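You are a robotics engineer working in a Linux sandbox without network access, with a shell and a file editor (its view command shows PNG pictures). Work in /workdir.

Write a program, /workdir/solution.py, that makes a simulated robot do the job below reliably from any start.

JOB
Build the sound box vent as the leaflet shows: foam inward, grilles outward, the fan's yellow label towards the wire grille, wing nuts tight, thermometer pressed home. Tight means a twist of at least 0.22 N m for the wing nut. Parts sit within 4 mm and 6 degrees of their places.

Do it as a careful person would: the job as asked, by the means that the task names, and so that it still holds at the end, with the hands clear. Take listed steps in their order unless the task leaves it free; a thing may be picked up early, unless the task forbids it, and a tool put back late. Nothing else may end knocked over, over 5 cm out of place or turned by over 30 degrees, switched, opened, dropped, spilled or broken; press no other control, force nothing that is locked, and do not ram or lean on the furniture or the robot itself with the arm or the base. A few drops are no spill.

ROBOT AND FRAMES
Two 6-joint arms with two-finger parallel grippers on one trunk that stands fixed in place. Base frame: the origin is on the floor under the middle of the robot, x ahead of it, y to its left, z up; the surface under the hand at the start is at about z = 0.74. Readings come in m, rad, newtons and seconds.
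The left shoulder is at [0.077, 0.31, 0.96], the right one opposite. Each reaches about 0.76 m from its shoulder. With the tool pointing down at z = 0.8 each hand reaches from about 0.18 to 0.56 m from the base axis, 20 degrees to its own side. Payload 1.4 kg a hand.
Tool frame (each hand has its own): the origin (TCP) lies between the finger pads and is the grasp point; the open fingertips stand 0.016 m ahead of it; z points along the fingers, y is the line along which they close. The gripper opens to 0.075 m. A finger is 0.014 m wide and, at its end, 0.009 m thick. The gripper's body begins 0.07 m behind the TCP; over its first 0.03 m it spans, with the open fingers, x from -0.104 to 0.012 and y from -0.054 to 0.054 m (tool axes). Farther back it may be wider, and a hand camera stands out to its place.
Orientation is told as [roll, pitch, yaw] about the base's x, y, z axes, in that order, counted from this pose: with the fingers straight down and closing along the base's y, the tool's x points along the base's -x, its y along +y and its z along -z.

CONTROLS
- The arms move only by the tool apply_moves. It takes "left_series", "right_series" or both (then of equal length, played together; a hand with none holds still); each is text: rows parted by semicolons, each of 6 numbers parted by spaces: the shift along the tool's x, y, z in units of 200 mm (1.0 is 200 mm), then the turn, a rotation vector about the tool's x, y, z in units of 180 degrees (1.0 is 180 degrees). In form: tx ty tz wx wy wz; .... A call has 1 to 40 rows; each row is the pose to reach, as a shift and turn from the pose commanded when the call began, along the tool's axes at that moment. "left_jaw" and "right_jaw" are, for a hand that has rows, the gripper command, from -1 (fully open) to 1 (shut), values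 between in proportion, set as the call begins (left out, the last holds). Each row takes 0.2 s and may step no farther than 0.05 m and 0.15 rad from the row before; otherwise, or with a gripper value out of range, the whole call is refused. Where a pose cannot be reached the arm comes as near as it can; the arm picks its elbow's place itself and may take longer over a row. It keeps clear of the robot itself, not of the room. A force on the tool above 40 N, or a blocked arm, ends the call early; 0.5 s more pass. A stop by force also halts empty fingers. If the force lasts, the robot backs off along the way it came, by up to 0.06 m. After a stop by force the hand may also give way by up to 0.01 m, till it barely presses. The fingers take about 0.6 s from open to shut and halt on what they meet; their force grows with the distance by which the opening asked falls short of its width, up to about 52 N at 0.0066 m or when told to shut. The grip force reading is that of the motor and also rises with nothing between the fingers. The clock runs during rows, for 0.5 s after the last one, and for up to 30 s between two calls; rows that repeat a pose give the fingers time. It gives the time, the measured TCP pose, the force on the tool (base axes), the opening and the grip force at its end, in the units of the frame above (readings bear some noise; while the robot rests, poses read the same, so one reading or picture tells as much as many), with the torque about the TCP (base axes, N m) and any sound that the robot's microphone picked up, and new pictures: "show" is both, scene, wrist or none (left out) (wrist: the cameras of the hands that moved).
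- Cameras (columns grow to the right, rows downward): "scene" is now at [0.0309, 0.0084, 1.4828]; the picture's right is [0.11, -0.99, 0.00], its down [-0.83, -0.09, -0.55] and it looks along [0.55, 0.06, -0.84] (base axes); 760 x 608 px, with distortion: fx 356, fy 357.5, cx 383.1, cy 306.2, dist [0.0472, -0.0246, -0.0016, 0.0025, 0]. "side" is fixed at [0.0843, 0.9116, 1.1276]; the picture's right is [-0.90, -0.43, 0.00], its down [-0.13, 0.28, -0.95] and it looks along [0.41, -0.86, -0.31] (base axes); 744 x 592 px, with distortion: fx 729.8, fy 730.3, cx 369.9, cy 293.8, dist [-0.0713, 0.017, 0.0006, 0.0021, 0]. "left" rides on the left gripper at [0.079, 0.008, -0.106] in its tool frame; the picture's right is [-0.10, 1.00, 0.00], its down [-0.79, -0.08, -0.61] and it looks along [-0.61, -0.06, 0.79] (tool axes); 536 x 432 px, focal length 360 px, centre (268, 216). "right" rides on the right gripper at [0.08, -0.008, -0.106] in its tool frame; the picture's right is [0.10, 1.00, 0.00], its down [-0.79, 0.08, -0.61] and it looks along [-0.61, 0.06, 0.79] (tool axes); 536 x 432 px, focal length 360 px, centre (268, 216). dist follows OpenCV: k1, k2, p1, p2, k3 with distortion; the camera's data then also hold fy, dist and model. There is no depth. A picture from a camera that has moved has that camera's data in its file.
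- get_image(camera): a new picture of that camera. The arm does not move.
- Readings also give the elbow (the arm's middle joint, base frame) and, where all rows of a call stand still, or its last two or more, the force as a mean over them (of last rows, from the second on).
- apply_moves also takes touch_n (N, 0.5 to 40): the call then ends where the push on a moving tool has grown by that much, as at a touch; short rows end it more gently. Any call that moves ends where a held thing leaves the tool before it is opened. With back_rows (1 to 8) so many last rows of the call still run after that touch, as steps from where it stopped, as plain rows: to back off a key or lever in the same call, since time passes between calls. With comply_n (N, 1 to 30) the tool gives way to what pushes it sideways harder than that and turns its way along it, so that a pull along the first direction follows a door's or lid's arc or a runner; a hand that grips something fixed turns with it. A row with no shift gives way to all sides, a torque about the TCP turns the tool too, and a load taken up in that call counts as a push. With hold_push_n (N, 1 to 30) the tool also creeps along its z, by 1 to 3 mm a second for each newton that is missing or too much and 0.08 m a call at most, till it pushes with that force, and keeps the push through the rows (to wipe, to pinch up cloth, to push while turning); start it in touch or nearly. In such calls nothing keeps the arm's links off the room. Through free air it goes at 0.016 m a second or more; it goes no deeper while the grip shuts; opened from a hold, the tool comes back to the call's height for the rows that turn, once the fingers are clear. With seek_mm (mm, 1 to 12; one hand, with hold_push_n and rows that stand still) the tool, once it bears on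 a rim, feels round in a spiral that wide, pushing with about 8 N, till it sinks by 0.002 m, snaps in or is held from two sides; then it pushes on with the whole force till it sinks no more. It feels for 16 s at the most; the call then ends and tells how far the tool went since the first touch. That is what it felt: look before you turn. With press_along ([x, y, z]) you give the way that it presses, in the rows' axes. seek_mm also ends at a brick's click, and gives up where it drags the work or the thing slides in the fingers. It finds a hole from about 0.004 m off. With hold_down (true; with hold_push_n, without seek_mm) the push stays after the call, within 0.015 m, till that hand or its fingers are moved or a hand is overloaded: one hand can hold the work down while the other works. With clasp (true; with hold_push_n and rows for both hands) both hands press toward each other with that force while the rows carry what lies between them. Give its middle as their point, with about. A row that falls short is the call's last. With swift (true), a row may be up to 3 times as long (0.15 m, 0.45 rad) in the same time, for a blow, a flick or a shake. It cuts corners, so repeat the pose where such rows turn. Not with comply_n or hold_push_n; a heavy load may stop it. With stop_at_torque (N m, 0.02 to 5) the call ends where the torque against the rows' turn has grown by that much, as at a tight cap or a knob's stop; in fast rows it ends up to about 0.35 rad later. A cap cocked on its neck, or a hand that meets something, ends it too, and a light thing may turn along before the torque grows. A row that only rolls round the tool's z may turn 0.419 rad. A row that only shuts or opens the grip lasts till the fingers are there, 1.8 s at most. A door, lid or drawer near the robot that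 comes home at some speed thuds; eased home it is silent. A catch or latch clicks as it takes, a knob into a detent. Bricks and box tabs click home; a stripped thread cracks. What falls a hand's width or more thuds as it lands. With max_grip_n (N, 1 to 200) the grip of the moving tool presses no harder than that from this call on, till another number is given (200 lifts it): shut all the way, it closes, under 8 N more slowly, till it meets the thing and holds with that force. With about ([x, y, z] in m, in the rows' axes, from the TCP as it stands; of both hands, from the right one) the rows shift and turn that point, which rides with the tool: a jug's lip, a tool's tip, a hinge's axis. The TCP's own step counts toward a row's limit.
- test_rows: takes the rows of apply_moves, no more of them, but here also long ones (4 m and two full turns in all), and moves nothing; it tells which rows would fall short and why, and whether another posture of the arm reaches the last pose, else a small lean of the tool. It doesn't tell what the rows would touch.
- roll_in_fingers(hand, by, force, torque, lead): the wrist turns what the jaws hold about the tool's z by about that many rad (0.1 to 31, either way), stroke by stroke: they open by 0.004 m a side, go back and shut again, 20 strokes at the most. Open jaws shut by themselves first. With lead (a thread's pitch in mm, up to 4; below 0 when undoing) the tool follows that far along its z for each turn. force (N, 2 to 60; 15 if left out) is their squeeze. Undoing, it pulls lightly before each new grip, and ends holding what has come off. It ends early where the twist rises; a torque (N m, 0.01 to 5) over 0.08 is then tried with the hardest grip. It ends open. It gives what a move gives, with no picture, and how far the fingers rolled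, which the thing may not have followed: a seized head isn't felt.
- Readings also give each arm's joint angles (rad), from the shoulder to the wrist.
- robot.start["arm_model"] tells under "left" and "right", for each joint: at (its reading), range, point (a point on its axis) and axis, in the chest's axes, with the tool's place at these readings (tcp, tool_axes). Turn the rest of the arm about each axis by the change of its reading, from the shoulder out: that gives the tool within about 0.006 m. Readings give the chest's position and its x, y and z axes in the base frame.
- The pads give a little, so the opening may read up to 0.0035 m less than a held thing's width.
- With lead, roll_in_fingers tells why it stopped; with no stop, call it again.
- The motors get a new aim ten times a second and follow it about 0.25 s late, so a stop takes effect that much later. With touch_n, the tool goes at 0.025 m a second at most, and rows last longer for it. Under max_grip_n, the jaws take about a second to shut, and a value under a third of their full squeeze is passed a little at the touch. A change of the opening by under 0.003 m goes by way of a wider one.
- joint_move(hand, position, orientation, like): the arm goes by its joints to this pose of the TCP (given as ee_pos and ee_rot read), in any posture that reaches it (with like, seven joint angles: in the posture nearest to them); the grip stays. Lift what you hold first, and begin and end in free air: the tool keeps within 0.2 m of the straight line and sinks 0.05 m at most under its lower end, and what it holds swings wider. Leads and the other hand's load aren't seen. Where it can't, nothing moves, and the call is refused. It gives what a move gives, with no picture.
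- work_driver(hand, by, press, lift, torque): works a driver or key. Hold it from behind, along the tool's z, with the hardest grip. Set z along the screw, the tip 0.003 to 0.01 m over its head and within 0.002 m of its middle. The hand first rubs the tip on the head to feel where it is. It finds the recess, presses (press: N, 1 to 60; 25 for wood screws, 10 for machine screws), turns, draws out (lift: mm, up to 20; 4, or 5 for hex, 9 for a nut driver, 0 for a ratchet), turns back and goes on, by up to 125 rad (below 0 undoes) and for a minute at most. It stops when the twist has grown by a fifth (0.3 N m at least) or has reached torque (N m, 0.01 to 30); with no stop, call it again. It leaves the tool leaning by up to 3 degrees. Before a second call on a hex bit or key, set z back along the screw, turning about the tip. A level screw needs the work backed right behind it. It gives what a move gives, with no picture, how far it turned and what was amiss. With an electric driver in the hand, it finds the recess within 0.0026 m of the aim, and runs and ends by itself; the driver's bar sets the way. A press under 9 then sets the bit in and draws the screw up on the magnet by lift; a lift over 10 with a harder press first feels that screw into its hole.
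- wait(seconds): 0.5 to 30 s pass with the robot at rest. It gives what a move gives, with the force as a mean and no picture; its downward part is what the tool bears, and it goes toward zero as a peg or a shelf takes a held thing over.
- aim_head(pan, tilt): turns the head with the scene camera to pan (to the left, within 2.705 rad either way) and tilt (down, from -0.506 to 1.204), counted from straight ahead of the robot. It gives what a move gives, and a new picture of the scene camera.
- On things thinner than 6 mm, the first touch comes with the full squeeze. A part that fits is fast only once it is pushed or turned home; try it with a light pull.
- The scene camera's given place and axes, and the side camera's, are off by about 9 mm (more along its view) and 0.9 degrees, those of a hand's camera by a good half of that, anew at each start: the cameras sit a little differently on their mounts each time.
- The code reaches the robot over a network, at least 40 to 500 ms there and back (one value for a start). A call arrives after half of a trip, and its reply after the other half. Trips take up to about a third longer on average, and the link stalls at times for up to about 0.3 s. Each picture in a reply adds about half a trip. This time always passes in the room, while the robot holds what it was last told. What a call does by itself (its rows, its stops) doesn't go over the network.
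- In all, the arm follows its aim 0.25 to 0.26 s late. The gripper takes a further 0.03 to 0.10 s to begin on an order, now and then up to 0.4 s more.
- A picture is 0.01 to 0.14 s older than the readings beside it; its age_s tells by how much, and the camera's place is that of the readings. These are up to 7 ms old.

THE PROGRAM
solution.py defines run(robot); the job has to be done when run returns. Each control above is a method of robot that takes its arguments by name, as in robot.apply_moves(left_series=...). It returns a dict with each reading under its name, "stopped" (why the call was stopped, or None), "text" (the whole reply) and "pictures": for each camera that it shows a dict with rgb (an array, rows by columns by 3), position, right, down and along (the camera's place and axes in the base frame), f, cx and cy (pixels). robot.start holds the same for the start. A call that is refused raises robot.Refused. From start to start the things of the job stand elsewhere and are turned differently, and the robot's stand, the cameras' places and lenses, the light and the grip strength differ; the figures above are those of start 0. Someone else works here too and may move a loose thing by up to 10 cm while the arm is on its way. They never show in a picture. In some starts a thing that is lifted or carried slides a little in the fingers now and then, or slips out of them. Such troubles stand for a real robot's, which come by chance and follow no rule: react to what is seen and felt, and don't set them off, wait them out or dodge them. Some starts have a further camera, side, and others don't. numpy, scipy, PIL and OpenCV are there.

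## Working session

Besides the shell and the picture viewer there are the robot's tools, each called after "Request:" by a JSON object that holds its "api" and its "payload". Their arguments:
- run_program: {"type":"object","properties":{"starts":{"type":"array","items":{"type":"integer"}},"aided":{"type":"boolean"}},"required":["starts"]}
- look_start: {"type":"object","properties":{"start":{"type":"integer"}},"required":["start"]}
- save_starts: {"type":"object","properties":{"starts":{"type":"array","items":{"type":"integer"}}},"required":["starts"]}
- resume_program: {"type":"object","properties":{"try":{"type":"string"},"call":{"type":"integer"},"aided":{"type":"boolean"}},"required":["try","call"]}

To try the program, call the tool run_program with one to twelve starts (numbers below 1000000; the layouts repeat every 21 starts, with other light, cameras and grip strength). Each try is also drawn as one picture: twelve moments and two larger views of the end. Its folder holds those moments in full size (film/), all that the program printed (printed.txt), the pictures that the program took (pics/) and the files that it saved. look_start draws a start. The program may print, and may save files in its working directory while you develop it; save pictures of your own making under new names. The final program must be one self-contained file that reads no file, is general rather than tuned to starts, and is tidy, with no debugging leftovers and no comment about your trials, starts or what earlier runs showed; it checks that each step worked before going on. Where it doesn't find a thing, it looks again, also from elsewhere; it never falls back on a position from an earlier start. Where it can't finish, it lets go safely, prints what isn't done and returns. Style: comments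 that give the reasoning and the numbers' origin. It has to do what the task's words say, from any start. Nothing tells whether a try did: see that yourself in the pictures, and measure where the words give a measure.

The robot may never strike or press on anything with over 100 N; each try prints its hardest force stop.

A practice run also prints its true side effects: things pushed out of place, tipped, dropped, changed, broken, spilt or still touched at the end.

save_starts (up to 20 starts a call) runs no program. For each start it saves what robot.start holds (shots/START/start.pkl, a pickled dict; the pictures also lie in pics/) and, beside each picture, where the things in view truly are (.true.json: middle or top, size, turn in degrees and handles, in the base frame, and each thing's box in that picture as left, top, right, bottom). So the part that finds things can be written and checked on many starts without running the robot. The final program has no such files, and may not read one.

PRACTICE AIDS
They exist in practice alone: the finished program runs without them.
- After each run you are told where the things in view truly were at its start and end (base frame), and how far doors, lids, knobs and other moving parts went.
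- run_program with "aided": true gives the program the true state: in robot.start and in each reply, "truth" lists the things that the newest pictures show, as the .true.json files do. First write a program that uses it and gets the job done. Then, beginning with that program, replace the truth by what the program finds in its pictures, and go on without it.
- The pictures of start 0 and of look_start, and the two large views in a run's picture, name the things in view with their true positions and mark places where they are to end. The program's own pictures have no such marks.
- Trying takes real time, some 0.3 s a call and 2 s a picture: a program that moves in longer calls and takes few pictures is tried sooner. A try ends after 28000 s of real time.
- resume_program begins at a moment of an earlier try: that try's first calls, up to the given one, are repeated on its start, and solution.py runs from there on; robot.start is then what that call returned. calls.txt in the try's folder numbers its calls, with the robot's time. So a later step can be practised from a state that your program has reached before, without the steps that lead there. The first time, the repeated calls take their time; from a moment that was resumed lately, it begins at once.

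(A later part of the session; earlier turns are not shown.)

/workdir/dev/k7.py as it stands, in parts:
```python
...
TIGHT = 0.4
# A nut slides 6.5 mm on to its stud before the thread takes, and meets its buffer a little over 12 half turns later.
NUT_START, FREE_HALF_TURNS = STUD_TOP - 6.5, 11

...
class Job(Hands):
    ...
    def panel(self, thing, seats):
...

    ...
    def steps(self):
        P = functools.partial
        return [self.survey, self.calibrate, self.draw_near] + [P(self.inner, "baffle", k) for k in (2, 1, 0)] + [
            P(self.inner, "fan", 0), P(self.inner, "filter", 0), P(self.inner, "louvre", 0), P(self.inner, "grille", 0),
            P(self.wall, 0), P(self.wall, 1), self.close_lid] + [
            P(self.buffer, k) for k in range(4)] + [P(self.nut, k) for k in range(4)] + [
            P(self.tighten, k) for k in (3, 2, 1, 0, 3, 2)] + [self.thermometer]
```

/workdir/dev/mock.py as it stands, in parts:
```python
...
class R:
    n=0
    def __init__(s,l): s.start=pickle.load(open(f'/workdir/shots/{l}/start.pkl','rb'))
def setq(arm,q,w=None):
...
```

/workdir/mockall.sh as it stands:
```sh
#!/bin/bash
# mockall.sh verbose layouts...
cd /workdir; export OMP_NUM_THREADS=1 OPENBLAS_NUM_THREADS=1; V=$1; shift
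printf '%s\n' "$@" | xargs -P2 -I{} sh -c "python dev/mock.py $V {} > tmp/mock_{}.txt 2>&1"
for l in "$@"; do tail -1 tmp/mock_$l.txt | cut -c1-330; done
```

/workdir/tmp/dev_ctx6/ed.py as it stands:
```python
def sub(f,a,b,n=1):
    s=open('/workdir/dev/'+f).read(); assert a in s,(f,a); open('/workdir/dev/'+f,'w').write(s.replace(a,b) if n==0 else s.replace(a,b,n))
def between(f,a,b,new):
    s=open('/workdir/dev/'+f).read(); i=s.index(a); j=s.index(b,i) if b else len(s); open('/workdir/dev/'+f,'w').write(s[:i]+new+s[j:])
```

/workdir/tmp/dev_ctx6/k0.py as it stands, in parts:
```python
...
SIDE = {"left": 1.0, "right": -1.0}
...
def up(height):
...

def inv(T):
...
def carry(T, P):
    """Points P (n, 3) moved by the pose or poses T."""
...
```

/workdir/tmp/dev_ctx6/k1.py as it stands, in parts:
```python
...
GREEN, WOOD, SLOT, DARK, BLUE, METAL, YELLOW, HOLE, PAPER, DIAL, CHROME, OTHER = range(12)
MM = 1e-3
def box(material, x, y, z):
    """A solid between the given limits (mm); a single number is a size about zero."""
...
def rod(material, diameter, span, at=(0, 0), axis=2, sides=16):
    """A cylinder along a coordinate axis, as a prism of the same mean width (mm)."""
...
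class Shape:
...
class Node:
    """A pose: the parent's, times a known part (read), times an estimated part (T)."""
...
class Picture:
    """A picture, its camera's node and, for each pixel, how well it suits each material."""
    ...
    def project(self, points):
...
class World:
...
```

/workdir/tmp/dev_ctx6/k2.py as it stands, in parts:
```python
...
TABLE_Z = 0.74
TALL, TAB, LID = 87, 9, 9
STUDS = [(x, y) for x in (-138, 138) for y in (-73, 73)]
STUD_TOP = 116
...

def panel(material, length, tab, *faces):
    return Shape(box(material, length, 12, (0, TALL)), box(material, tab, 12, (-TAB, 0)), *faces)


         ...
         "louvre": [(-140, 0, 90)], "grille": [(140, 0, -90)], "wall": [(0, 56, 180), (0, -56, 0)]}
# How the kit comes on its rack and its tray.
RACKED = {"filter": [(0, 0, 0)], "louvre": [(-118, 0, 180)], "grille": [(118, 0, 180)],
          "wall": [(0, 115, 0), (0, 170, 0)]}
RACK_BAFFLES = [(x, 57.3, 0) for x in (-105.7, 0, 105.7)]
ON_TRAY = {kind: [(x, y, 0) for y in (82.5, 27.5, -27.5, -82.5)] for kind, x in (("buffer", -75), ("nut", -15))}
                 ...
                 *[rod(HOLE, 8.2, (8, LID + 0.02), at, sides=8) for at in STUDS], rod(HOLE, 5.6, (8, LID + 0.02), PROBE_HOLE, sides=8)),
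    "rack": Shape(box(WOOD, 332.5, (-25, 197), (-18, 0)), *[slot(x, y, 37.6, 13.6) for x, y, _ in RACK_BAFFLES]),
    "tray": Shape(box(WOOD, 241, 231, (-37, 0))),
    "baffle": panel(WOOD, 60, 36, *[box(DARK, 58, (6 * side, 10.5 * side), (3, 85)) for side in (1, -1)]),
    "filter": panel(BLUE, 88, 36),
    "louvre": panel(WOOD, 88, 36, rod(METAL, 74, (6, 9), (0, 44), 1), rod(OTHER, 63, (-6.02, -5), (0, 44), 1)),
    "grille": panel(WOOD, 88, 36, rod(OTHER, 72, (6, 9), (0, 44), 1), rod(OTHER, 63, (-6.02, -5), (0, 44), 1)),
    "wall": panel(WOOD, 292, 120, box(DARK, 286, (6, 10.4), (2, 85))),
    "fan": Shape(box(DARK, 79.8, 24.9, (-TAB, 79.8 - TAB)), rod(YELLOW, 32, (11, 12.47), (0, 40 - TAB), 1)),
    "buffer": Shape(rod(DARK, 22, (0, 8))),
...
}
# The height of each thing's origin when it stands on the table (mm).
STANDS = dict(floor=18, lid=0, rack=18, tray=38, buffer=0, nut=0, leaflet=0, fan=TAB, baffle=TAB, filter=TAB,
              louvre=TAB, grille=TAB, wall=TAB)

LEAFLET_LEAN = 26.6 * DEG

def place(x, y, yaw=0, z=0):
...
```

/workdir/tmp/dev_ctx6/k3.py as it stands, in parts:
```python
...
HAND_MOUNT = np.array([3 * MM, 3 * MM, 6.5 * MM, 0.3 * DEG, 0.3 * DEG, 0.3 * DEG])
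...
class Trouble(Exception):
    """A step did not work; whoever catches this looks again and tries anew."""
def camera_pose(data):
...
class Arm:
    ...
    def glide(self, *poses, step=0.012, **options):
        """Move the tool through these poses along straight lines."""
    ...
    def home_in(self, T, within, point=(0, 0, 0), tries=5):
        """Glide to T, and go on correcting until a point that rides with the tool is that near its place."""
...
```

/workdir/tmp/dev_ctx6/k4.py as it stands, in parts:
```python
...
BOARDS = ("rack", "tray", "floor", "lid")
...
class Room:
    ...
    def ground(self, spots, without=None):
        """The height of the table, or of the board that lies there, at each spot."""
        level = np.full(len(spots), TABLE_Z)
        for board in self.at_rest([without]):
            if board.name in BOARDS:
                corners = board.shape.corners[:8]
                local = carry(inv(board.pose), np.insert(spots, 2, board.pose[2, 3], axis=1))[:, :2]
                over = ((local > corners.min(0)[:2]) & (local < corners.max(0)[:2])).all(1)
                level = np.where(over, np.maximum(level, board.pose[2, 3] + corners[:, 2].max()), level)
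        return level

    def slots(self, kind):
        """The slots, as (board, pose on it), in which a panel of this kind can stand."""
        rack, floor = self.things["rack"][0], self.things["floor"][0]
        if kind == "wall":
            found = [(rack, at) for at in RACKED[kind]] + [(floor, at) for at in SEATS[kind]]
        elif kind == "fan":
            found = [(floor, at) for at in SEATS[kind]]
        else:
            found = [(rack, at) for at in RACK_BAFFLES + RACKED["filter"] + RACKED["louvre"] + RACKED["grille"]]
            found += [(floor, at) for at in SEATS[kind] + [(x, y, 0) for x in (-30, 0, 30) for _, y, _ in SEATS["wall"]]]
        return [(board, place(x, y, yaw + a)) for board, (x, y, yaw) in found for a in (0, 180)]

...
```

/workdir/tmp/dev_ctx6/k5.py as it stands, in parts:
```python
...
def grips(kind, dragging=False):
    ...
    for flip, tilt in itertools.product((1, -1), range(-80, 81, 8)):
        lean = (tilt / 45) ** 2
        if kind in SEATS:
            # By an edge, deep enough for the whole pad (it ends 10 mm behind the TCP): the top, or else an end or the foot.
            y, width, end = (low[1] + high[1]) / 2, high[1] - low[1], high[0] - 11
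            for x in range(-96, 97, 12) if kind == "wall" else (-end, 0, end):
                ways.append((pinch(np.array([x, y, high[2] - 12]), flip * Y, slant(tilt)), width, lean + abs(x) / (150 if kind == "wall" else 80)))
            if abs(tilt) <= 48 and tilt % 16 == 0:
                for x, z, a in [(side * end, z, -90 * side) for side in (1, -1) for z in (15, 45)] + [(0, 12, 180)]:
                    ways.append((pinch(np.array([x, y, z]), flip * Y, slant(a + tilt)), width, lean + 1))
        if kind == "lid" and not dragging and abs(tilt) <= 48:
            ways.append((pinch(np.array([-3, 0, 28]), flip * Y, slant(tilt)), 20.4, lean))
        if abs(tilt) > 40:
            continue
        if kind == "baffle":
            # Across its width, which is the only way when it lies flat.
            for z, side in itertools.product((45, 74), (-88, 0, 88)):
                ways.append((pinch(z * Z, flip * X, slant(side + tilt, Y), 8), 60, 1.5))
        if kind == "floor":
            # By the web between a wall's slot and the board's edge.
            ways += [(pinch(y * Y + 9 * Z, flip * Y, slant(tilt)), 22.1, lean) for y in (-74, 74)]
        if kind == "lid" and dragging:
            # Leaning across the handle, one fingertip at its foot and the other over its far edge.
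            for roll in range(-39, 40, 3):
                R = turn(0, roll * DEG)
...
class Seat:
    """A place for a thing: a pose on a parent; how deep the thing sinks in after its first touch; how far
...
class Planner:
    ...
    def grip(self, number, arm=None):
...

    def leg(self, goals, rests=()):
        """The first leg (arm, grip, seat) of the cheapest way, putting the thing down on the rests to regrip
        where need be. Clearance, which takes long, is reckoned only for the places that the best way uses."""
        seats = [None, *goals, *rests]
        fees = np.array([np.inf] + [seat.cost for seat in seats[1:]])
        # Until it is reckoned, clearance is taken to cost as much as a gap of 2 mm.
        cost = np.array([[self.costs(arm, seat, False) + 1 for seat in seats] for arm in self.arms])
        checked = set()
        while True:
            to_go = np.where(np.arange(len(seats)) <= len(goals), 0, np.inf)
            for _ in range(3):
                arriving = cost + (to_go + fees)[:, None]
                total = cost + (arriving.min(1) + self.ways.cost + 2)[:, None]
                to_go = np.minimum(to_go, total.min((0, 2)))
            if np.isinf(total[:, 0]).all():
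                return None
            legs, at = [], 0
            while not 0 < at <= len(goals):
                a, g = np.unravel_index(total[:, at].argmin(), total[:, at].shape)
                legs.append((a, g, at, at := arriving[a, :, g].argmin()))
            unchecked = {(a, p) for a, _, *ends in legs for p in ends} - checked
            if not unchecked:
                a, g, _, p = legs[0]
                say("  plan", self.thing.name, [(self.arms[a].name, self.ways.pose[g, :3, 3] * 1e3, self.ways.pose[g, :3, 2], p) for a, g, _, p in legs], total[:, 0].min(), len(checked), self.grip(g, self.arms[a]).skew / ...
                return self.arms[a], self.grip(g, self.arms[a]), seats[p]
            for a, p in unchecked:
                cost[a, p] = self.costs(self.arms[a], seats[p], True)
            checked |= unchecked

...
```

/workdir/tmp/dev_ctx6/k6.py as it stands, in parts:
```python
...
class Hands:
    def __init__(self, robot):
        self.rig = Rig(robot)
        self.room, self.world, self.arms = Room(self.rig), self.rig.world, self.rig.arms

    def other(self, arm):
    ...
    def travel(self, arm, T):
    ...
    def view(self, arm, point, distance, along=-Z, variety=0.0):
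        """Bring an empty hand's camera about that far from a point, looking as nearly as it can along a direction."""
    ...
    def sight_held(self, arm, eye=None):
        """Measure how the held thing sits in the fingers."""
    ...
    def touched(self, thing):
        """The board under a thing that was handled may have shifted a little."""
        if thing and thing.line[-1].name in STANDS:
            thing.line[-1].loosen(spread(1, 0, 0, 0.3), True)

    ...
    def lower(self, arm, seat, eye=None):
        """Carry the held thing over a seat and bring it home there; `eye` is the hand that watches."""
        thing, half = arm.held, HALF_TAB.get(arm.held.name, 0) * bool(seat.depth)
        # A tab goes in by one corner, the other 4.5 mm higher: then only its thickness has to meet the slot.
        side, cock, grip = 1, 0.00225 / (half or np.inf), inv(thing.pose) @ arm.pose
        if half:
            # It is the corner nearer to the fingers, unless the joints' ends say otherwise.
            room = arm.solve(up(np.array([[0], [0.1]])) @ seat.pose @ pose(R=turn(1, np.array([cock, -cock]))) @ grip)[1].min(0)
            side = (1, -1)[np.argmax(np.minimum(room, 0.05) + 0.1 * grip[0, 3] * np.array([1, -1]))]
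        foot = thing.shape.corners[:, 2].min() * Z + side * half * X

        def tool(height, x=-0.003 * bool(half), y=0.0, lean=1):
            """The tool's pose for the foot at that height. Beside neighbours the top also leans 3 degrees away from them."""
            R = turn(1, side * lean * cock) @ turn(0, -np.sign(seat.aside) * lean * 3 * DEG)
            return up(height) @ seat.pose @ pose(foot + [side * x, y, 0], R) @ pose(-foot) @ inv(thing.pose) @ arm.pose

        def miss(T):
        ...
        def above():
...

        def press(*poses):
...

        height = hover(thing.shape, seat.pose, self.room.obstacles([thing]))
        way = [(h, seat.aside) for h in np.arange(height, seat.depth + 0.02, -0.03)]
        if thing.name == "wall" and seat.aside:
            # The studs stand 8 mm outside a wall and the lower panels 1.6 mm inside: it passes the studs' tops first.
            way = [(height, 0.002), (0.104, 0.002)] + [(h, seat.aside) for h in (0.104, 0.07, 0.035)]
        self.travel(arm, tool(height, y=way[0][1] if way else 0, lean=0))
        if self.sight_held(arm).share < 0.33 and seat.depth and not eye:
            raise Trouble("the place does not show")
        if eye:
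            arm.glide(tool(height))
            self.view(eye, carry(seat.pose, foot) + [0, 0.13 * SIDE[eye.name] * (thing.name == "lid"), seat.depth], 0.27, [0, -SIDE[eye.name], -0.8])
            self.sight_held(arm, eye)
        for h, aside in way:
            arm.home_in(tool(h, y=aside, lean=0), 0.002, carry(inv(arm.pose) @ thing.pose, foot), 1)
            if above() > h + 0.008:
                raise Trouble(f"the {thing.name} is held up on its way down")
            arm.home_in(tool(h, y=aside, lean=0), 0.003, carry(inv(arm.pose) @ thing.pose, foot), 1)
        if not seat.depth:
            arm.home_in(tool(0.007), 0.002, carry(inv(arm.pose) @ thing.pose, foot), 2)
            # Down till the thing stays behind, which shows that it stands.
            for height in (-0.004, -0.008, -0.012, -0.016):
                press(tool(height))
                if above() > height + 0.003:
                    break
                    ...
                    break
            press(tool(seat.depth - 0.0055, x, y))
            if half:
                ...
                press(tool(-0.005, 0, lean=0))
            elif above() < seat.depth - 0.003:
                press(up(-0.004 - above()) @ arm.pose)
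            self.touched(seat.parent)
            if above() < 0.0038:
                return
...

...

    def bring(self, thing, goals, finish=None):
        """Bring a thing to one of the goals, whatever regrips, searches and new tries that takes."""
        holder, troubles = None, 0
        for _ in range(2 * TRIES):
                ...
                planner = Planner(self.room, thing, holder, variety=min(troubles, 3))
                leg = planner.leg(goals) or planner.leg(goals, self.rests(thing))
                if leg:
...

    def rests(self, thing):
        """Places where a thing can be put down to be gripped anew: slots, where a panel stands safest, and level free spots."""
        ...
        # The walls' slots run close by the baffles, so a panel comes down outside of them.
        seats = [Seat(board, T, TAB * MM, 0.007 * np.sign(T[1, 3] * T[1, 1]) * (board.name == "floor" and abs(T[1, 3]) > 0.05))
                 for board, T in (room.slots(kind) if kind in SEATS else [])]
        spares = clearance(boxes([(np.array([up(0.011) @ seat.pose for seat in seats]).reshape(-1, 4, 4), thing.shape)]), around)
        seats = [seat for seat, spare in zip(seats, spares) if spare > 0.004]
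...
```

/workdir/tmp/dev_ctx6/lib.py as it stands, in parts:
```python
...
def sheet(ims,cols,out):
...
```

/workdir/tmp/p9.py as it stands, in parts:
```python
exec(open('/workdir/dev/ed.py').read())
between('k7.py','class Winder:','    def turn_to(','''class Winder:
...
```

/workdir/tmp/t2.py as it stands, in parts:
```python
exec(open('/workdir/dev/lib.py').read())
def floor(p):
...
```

View /workdir/tmp/a.png

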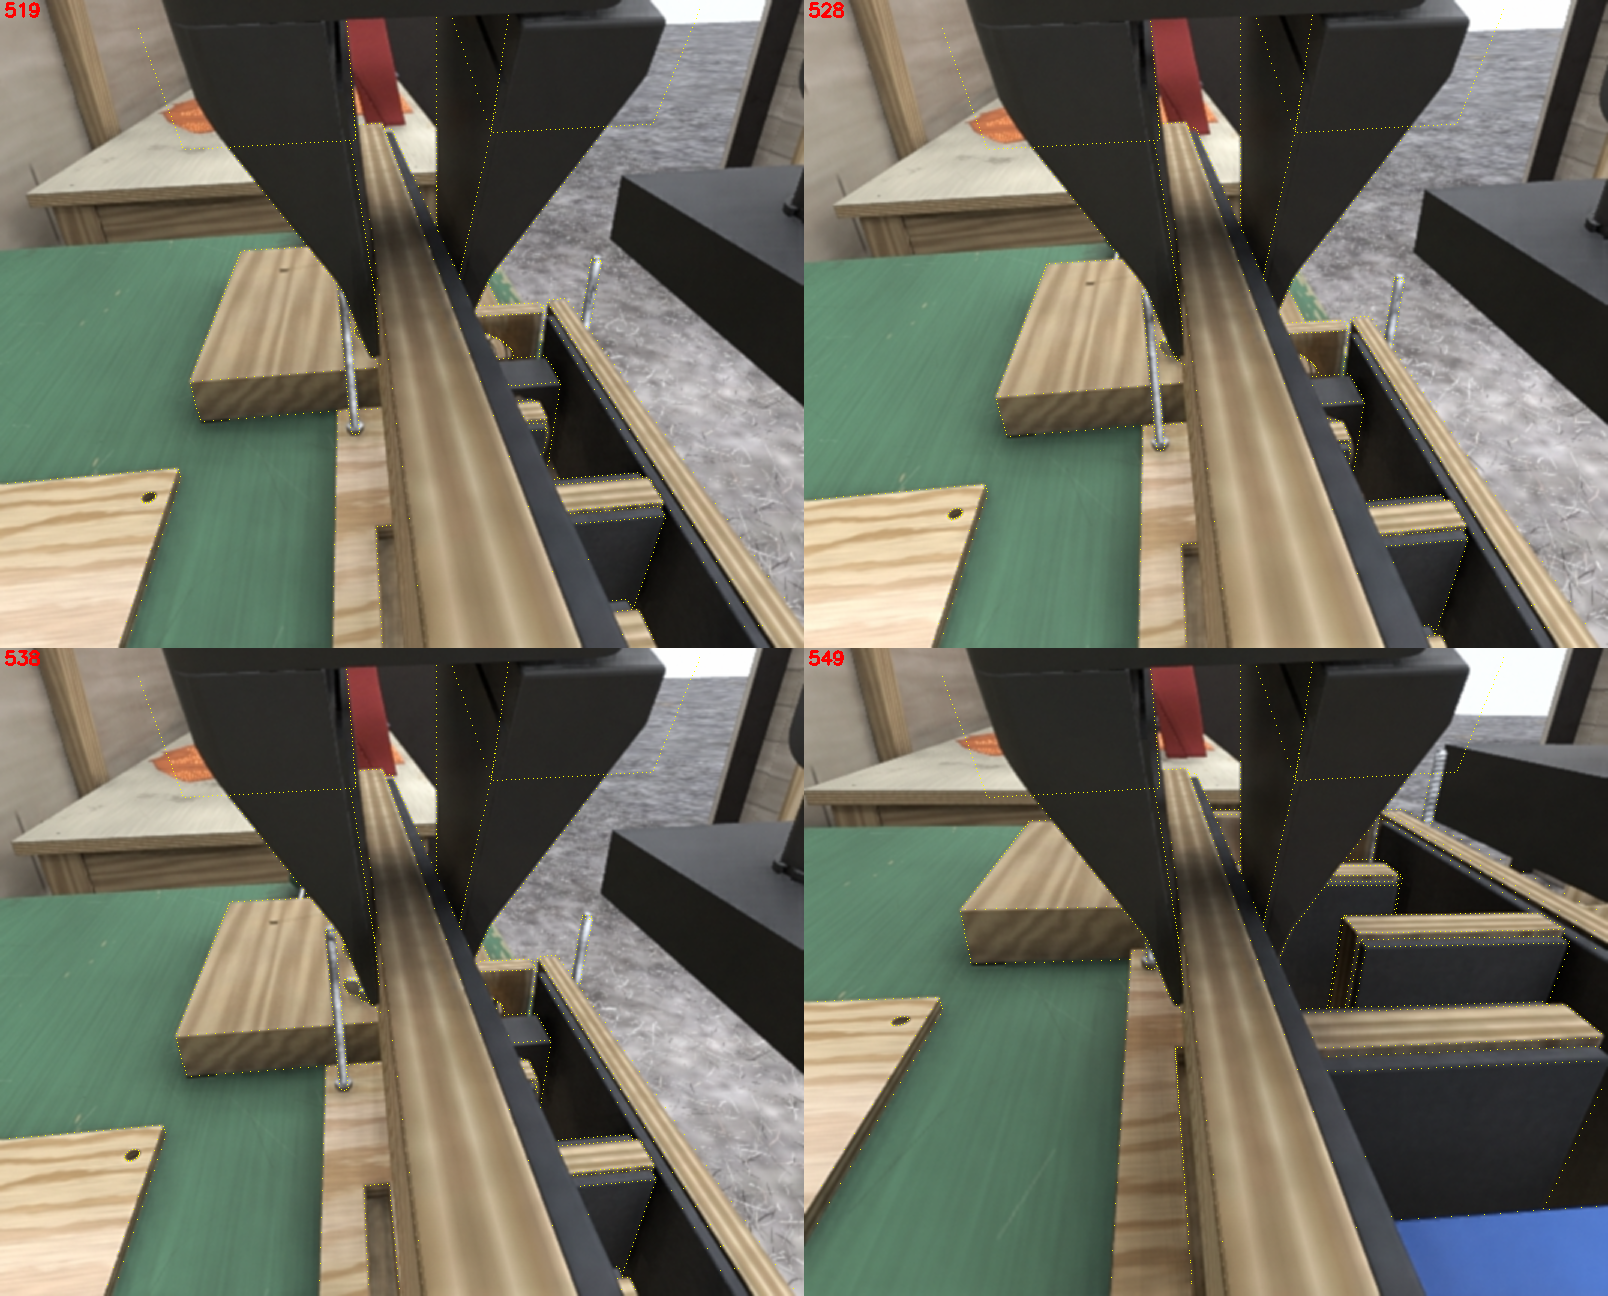

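```bash
cd /workdir; cat > tmp/p10.py <<'EOF'
exec(open('/workdir/dev/ed.py').read())
sub('k2.py','TALL, TAB, LID = 87, 9, 9','TALL, TAB, LID = 85, 11, 9')
sub('k2.py','''def panel(material, length, tab, *faces):
    return Shape(box(material, length, 12, (0, TALL)),''','''def panel(material, length, tab, *faces, tall=TALL):
    return Shape(box(material, length, 12, (0, tall)),''')
sub('k2.py','''# How the kit comes on its rack and its tray.
RACKED = {"filter": [(0, 0, 0)], "louvre": [(-118, 0, 180)], "grille": [(118, 0, 180)],
          "wall": [(0, 115, 0), (0, 170, 0)]}
RACK_BAFFLES = [(x, 57.3, 0) for x in (-105.7, 0, 105.7)]''','''# How the kit comes on its rack, whose shallow slots hold it 2 mm high, and on its tray.
RACKED = {"filter": [(0, 0, 0, 2)], "louvre": [(-118, 0, 180, 2)], "grille": [(118, 0, 180, 2)],
          "wall": [(0, 115, 0, 2), (0, 170, 0, 2)]}
RACK_BAFFLES = [(x, 57.3, 0, 2) for x in (-105.7, 0, 105.7)]''')
sub('k2.py','for x, y, _ in RACK_BAFFLES]','for x, y, *_ in RACK_BAFFLES]')
sub('k2.py','(3, 85)) for side in (1, -1)]),','(1, 82.3)) for side in (1, -1)], tall=84.3),')
sub('k2.py','rod(METAL, 74, (6, 9), (0, 44), 1), rod(OTHER, 63, (-6.02, -5), (0, 44), 1)','rod(METAL, 74, (6, 9), (0, 42), 1), rod(OTHER, 63, (-6.02, -5), (0, 42), 1)')
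sub('k2.py','rod(OTHER, 72, (6, 9), (0, 44), 1), rod(OTHER, 63, (-6.02, -5), (0, 44), 1)','rod(OTHER, 72, (6, 9), (0, 42), 1), rod(OTHER, 63, (-6.02, -5), (0, 42), 1)')
sub('k2.py','(6, 10.4), (2, 85))','(6, 10.4), (0.5, 83))')
sub('k2.py','box(DARK, 79.8, 24.9, (-TAB, 79.8 - TAB)), rod(YELLOW, 32, (11, 12.47), (0, 40 - TAB), 1)','box(DARK, 79.8, 24.9, (-12, 67.8)), rod(YELLOW, 32, (11, 12.47), (0, 28), 1)')
between('k2.py',"# The height of each thing's origin","LEAFLET_LEAN","")
sub('k4.py','''        return [(board, place(x, y, yaw + a)) for board, (x, y, yaw) in found for a in (0, 180)]''','''        return [(board, place(*at) @ place(0, 0, a)) for board, at in found for a in (0, 180)]''')
sub('k6.py','in STANDS:','in BOARDS:')
sub('k5.py','for z in (15, 45)] + [(0, 12, 180)]','for z in (13, 43)] + [(0, 10, 180)]')
sub('k5.py','itertools.product((45, 74),','itertools.product((43, 72),')
sub('k6.py','''        seats = [Seat(board, T, TAB * MM, 0.007''','''        seats = [Seat(board, T, TAB * MM - T[2, 3], 0.007''')
sub('k6.py','up(0.011) @ seat.pose','up(0.018) @ seat.pose')
sub('k7.py','''# A nut slides 6.5 mm on to its stud before the thread takes, and meets its buffer a little over 12 half turns later.
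NUT_START, FREE_HALF_TURNS = STUD_TOP - 6.5, 11''','''# A nut slides 7.5 mm on to its stud before the thread takes, and meets its buffer a little over 12 half turns later.
NUT_START, FREE_HALF_TURNS = STUD_TOP - 7.5, 11''')
between('k6.py','''        way = [(h, seat.aside) for h in np.arange''','''        if not seat.depth:
            arm.home_in(tool(0.007)''','''        way = [(h, seat.aside) for h in np.arange(height, seat.depth + 0.02, -0.03)]
        between_studs = thing.name == "wall" and seat.aside
        if between_studs:
            way = [(height, 0.002), (0.102, 0.002), (0.035, seat.aside)]
        self.travel(arm, tool(height, y=way[0][1] if way else 0, lean=0))
        if self.sight_held(arm).share < 0.33 and seat.depth and not eye:
            raise Trouble("the place does not show")
        if eye:
            arm.glide(tool(height))
            self.view(eye, carry(seat.pose, foot) + [0, 0.13 * SIDE[eye.name] * (thing.name == "lid"), seat.depth], 0.27, [0, -SIDE[eye.name], -0.8])
            self.sight_held(arm, eye)
        for h, aside in way:
            if between_studs and h < 0.1:
                # The other panels stand 1.6 mm inside a wall and the studs 8 mm outside: once it is past
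                # the studs' tops, it slides down along them, which also squares it.
                arm.glide(tool(0.102, y=-0.012, lean=0), tool(0.065, y=-0.012, lean=0), learn=False)
                h, aside = (h, aside) if above() < 0.074 else (0.065, -0.012)
            arm.home_in(tool(h, y=aside, lean=0), 0.002, carry(inv(arm.pose) @ thing.pose, foot), 1)
            if above() > h + 0.008:
                raise Trouble(f"the {thing.name} is held up on its way down")
            arm.home_in(tool(h, y=aside, lean=0), 0.003, carry(inv(arm.pose) @ thing.pose, foot), 1)
''')
between('k6.py','''            press(tool(seat.depth - 0.0055, x, y))''','''            elif above() < seat.depth - 0.003:''','''            low = seat.depth - 0.0055 - 0.001 * attempt * bool(half)
            press(tool(low, x, y))
            if half:
                # The wrist gives about 2 mm for each newton, so against friction a sweep of 9 mm moves the corner
                # by some 3 mm. It drops in, slides to the slot's end, and the rest of the tab follows.
                if above() > seat.depth - 0.0045:
                    press(*[tool(low, y=sweep) for sweep in (0.009, -0.009, 0)])
                # A joint that turns back may lift the hand by 3 mm, so the aim stays below where the corner is.
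                low = min(low - 0.002, above() - 0.004)
                press(tool(low, 0.009), tool(min(low, -0.003), 0.007, lean=0))
                press(tool(-0.004, 0, lean=0))
''')
sub('k6.py','if above() < 0.0038:','if above() < 0.0038 + 0.0015 * bool(half):')
sub('k6.py','''            # It is the corner nearer to the fingers, unless the joints' ends say otherwise.''','''            # It is the corner nearer to the fingers, and after trouble the other one, unless the joints' ends say otherwise.''')
sub('k6.py','''0.1 * grip[0, 3] * np.array([1, -1]))]''','''(0.1 * grip[0, 3] + 1e-4) * (-1) ** self.troubles * np.array([1, -1]))]''')
sub('k6.py','''        self.room, self.world, self.arms = Room(self.rig), self.rig.world, self.rig.arms
''','''        self.room, self.world, self.arms, self.troubles = Room(self.rig), self.rig.world, self.rig.arms, 0
''')
s=open('/workdir/dev/k6.py').read()
a=s.index('    def bring('); b=s.index('    def rests(')
t=s[a:b].replace('troubles','self.troubles')
t=t.replace('leg = planner.leg(goals) or','leg = planner.leg(goals, dearest=7) or')
open('/workdir/dev/k6.py','w').write(s[:a]+t+s[b:])
sub('k5.py','''    def leg(self, goals, rests=()):''','''    def leg(self, goals, rests=(), dearest=1e3):''')
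sub('k5.py','''            if np.isinf(total[:, 0]).all():''','''            if total[:, 0].min() > dearest:''')
EOF
python tmp/p10.py; grep -n "troubles" dev/k6.py | cut -c1-160; cat tmp/l2.py; cat dev/truth.py
```

```text
22:        self.room, self.world, self.arms, self.troubles = Room(self.rig), self.rig.world, self.rig.arms, 0
195:            side = (1, -1)[np.argmax(np.minimum(room, 0.05) + (0.1 * grip[0, 3] + 1e-4) * (-1) ** self.troubles * np.array([1, -1]))]
409:        holder, self.troubles = None, 0
417:                planner = Planner(self.room, thing, holder, variety=min(self.troubles, 3))
431:                    self.troubles += 2
440:                self.troubles += 1
441:                if self.troubles >= TRIES:
445:                    if self.troubles % 2 == 0 or "place" in str(trouble):
import sys; sys.argv=['m','1']
exec(open('/workdir/dev/mock.py').read()); R.n=R.rows=0
def blockers(P,arm,g,place):
    T=place@P.ways.pose[g]; q,room=arm.solve(T[None]); mv=arm.boxes(q,opening_for(P.ways.width[g]))
    names=['u1','u2','fore','wrist','hand','motor','cam','bracket']+['finger']*16; out=[]
    for th in [None]+P.room.at_rest():
        ob=boxes([(up(TABLE_Z),GROUND) if th is None else (th.pose,th.shape)])
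        c=[clearance((mv[0][:,k:k+1],mv[1][k:k+1]),ob)[0] for k in range(len(names))]
        if min(c)<.002 and not(th is P.thing and np.argmin(c)>7 and min(c)>0): out.append('%s-%s %.0f'%(names[np.argmin(c)],th.name if th else 'table',min(c)*1e3))
    return '%.2f '%room[0]+', '.join(out)
if __name__=='__main__':
  job=upto(0,12); lid=job.lid; lid.put(None,flat_pose(.56,-.023,.74,math.pi/2),np.zeros(6))
  P=Planner(job.room,lid); seat=Seat(job.floor, place(0, 0, 0, TALL), (STUD_TOP - TALL) * MM)
  for arm in P.arms:
    c0,c1,c2=P.costs(arm,None,False),P.costs(arm,None,True),P.costs(arm,seat,True)
    print(arm.name,c2)
    for g in np.flatnonzero(np.isfinite(c0)): print(arm.name,P.ways.pose[g,:3,2],c0[g],c1[g],c2[g],blockers(P,arm,g,lid.pose))
import json
def layout(l):
    th=json.load(open(f'/workdir/shots/{l}/pics/000_scene.true.json'))['things']; d={}
    for t in th: d.setdefault(t['name'],[]).append(t)
    return d
```

```bash
cd /workdir; sed -i 's/P(self.tighten, k) for k in (3, 2, 1, 0, 3, 2)/P(self.tighten, k) for k in (3, 2, 1, 0)/' dev/k7.py; time ./mockall.sh 1 $(seq 0 20) | sed 's/ calls.*//' | cut -c1-330
```

```text
0 bafL bafL bafL fanR filL louL louL griL walL walL walL lidR lidR lidR bufR bufR bufR bufR bufL nutR nutR nutR nutL nutR nutL nutL nutL nutR nutR theR [(12, 'no way for the lid')]
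1 floL bafL bafL bafL fanR fanR filL louL louL griL walL walL walL lidL lidL bufR bufR bufR bufR bufL nutR nutR nutR nutL nutR nutL nutL nutL nutR nutR theR theR []
2 bafR bafL bafL fanR filL louL louR griL griR walL walL walR lidR bufR bufR bufR bufR nutR nutR nutR nutR nutL nutL nutR nutR nutR theR theR []
3 bafL bafL bafL fanR filL louL louL griL walL walL lidL bufR bufR bufR bufL bufR bufL nutR nutR nutR nutL nutR nutL nutL nutL nutR nutR theR theR []
4 floL bafL bafL bafL fanR fanR filL louL louL griL walL walL walL lidL lidL bufR bufR bufR bufL bufR bufL nutR nutR nutR nutL nutR nutL nutL nutL nutR nutR theR theR []
5 floR bafL bafL bafL fanR filL louL louR griL walL walL walL lidL lidL bufR bufR bufR bufR bufL nutR nutR nutR nutR nutL nutL nutR nutR nutR theR theR []
6 floL bafL bafL bafL fanR filL louL louL griL walL walL walL bufR bufR bufR bufR bufL nutR nutR nutR nutL nutR nutL nutL nutL nutR nutR [(12, 'the lid cannot be drawn nearer'), (25, 'no way for the thermometer')]
7 floR bafL bafL fanR filL louL louR griL walL walL walL lidR lidR bufR bufR bufR bufR nutR nutR nutR nutR nutL nutL nutR nutR nutR theR [(3, 'no way for the baffle')]
8 floR bafL bafL fanR filL louL louR griL walL walL walL lidR lidR bufR bufR bufR bufR bufR nutR nutR nutR nutR nutL nutL nutR nutR nutR [(3, 'no way for the baffle'), (25, 'no way for the thermometer')]
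9 floR bafL bafL fanR filL louL louR griL griR walL walL walL lidR lidR bufR bufR bufR bufR nutR nutR nutR nutR nutL nutL nutR nutR nutR theR theR [(4, 'no way for the baffle')]
10 floL bafL bafL bafL bafL fanR filL louL louL griL walL walL lidL lidL bufR bufR bufR bufL bufR bufL nutR nutR nutR nutL nutR nutL nutL nutL nutR nutR [(25, 'no way for the thermometer')]
11 floL bafL bafL bafL fanR fanL fanL filL louL louL griL walL walL walL lidL lidL bufR bufR bufR bufR bufL nutR nutR nutR nutL nutR nutL nutL nutL nutR nutR theR theR []
12 floR bafL bafL bafL filL louL louR griL walL walL walL bufR bufR bufR bufR nutR nutR nutR nutR nutL nutL nutR nutR nutR [(6, 'no way for the fan'), (12, 'the lid cannot be drawn nearer'), (25, 'no way for the thermometer')]
13 floR bafL bafL bafL fanR filL louL louR griL griR walL walL walL lidR bufR bufR bufR bufR nutR nutR nutR nutR nutL nutL nutR nutR nutR [(25, 'no way for the thermometer')]
14 bafL bafL bafL fanR filL louL louR griL griR walL walL walL lidR lidR bufR bufR bufR bufR nutR nutR nutR nutR nutL nutL nutR nutR nutR theR []
15 bafL bafL bafL fanR filL louL louR griL walL walL walL lidL lidL bufR bufR bufR bufR bufL nutR nutR nutR nutR nutL nutL nutR nutR nutR theR theR []
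16 floL bafL bafL bafL fanR filL louL louL griL walL walL walL lidL lidL bufR bufR bufR bufR bufL nutR nutR nutR nutL nutR nutL nutL nutL nutR nutR [(25, 'no way for the thermometer')]
17 bafL bafL bafL fanR fanL filL louL louL griL walL walL walL lidL lidL bufR bufR bufR bufR bufL nutR nutR nutR nutL nutR nutL nutL nutL nutR nutR theR []
18 floR bafL bafL bafL fanR fanR filL louL louR griL griR walL walL walL lidR lidR bufR bufR bufR bufR bufR nutR nutR nutR nutR nutL nutL nutR nutR nutR theR theR []
19 floL bafL bafL bafL bafL fanR fanL filL louL griL griL walL walL walL lidL lidL bufR bufR bufR bufR bufL nutR nutR nutR nutL nutR nutL nutL nutL nutR nutR [(25, 'no way for the thermometer')]
20 floR bafL bafL bafL fanR fanR filL louL louR griL griR walL walL walL lidR lidR bufR bufR bufR bufR nutR nutR nutR nutR nutL nutL nutR nutR nutR [(25, 'no way for the thermometer')]
real	7m59.386s
user	13m42.136s
sys	0m52.103s
```

```bash
cd /workdir; ls shots | sort -n | tr '\n' ' '; cat > tmp/top.py <<'EOF'
exec(open('/workdir/dev/lib.py').read())
def top(st,z=.75,x0=.25,x1=.9,y0=-.75,y1=.1,px=.002):
    d=st['pictures']['scene']; w=World(); head=Node(w,'camera',None,None,HAND_MOUNT); head.read=camera_pose(d); pic=Picture(d,head)
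    xs=np.arange(x1,x0,-px); ys=np.arange(y1,y0,-px); P=np.stack([*np.meshgrid(xs,ys,indexing='ij'),np.full((len(xs),len(ys)),z)],-1)
    uv=pic.project(P).astype(np.float32); im=cv2.remap(d['rgb'][...,::-1].copy(),uv[...,0],uv[...,1],cv2.INTER_CUBIC)
    for x in np.arange(.3,.9,.1):
        for y in np.arange(-.7,.8,.1): cv2.circle(im,(int((y1-y)/px),int((x1-x)/px)),1,(0,0,255),-1)
    for sy in(-.31,.31): cv2.circle(im,(int((y1-sy)/px),int((x1-.077)/px)),int(.65/px),(255,0,255),1)
    return im
if __name__=='__main__':
    ims=[]
    for l in map(int,sys.argv[1:]):
        im=top(pickle.load(open(f'/workdir/shots/{l}/start.pkl','rb'))); cv2.putText(im,str(l),(4,20),0,.8,(0,0,255),2); ims.append(im)
    sheet(ims,4,'/workdir/tmp/a.png')
EOF
python tmp/top.py 6 8 9 10 11 12 15 16 17 18 19 20
```

```text
0 1 2 3 4 5 6 7 8 9 10 11 12 13 14 15 16 17 18 19 20 21 22 23 24 25 26 27 28 29 30 31 32 33 34 35 36 37 38 39 
```

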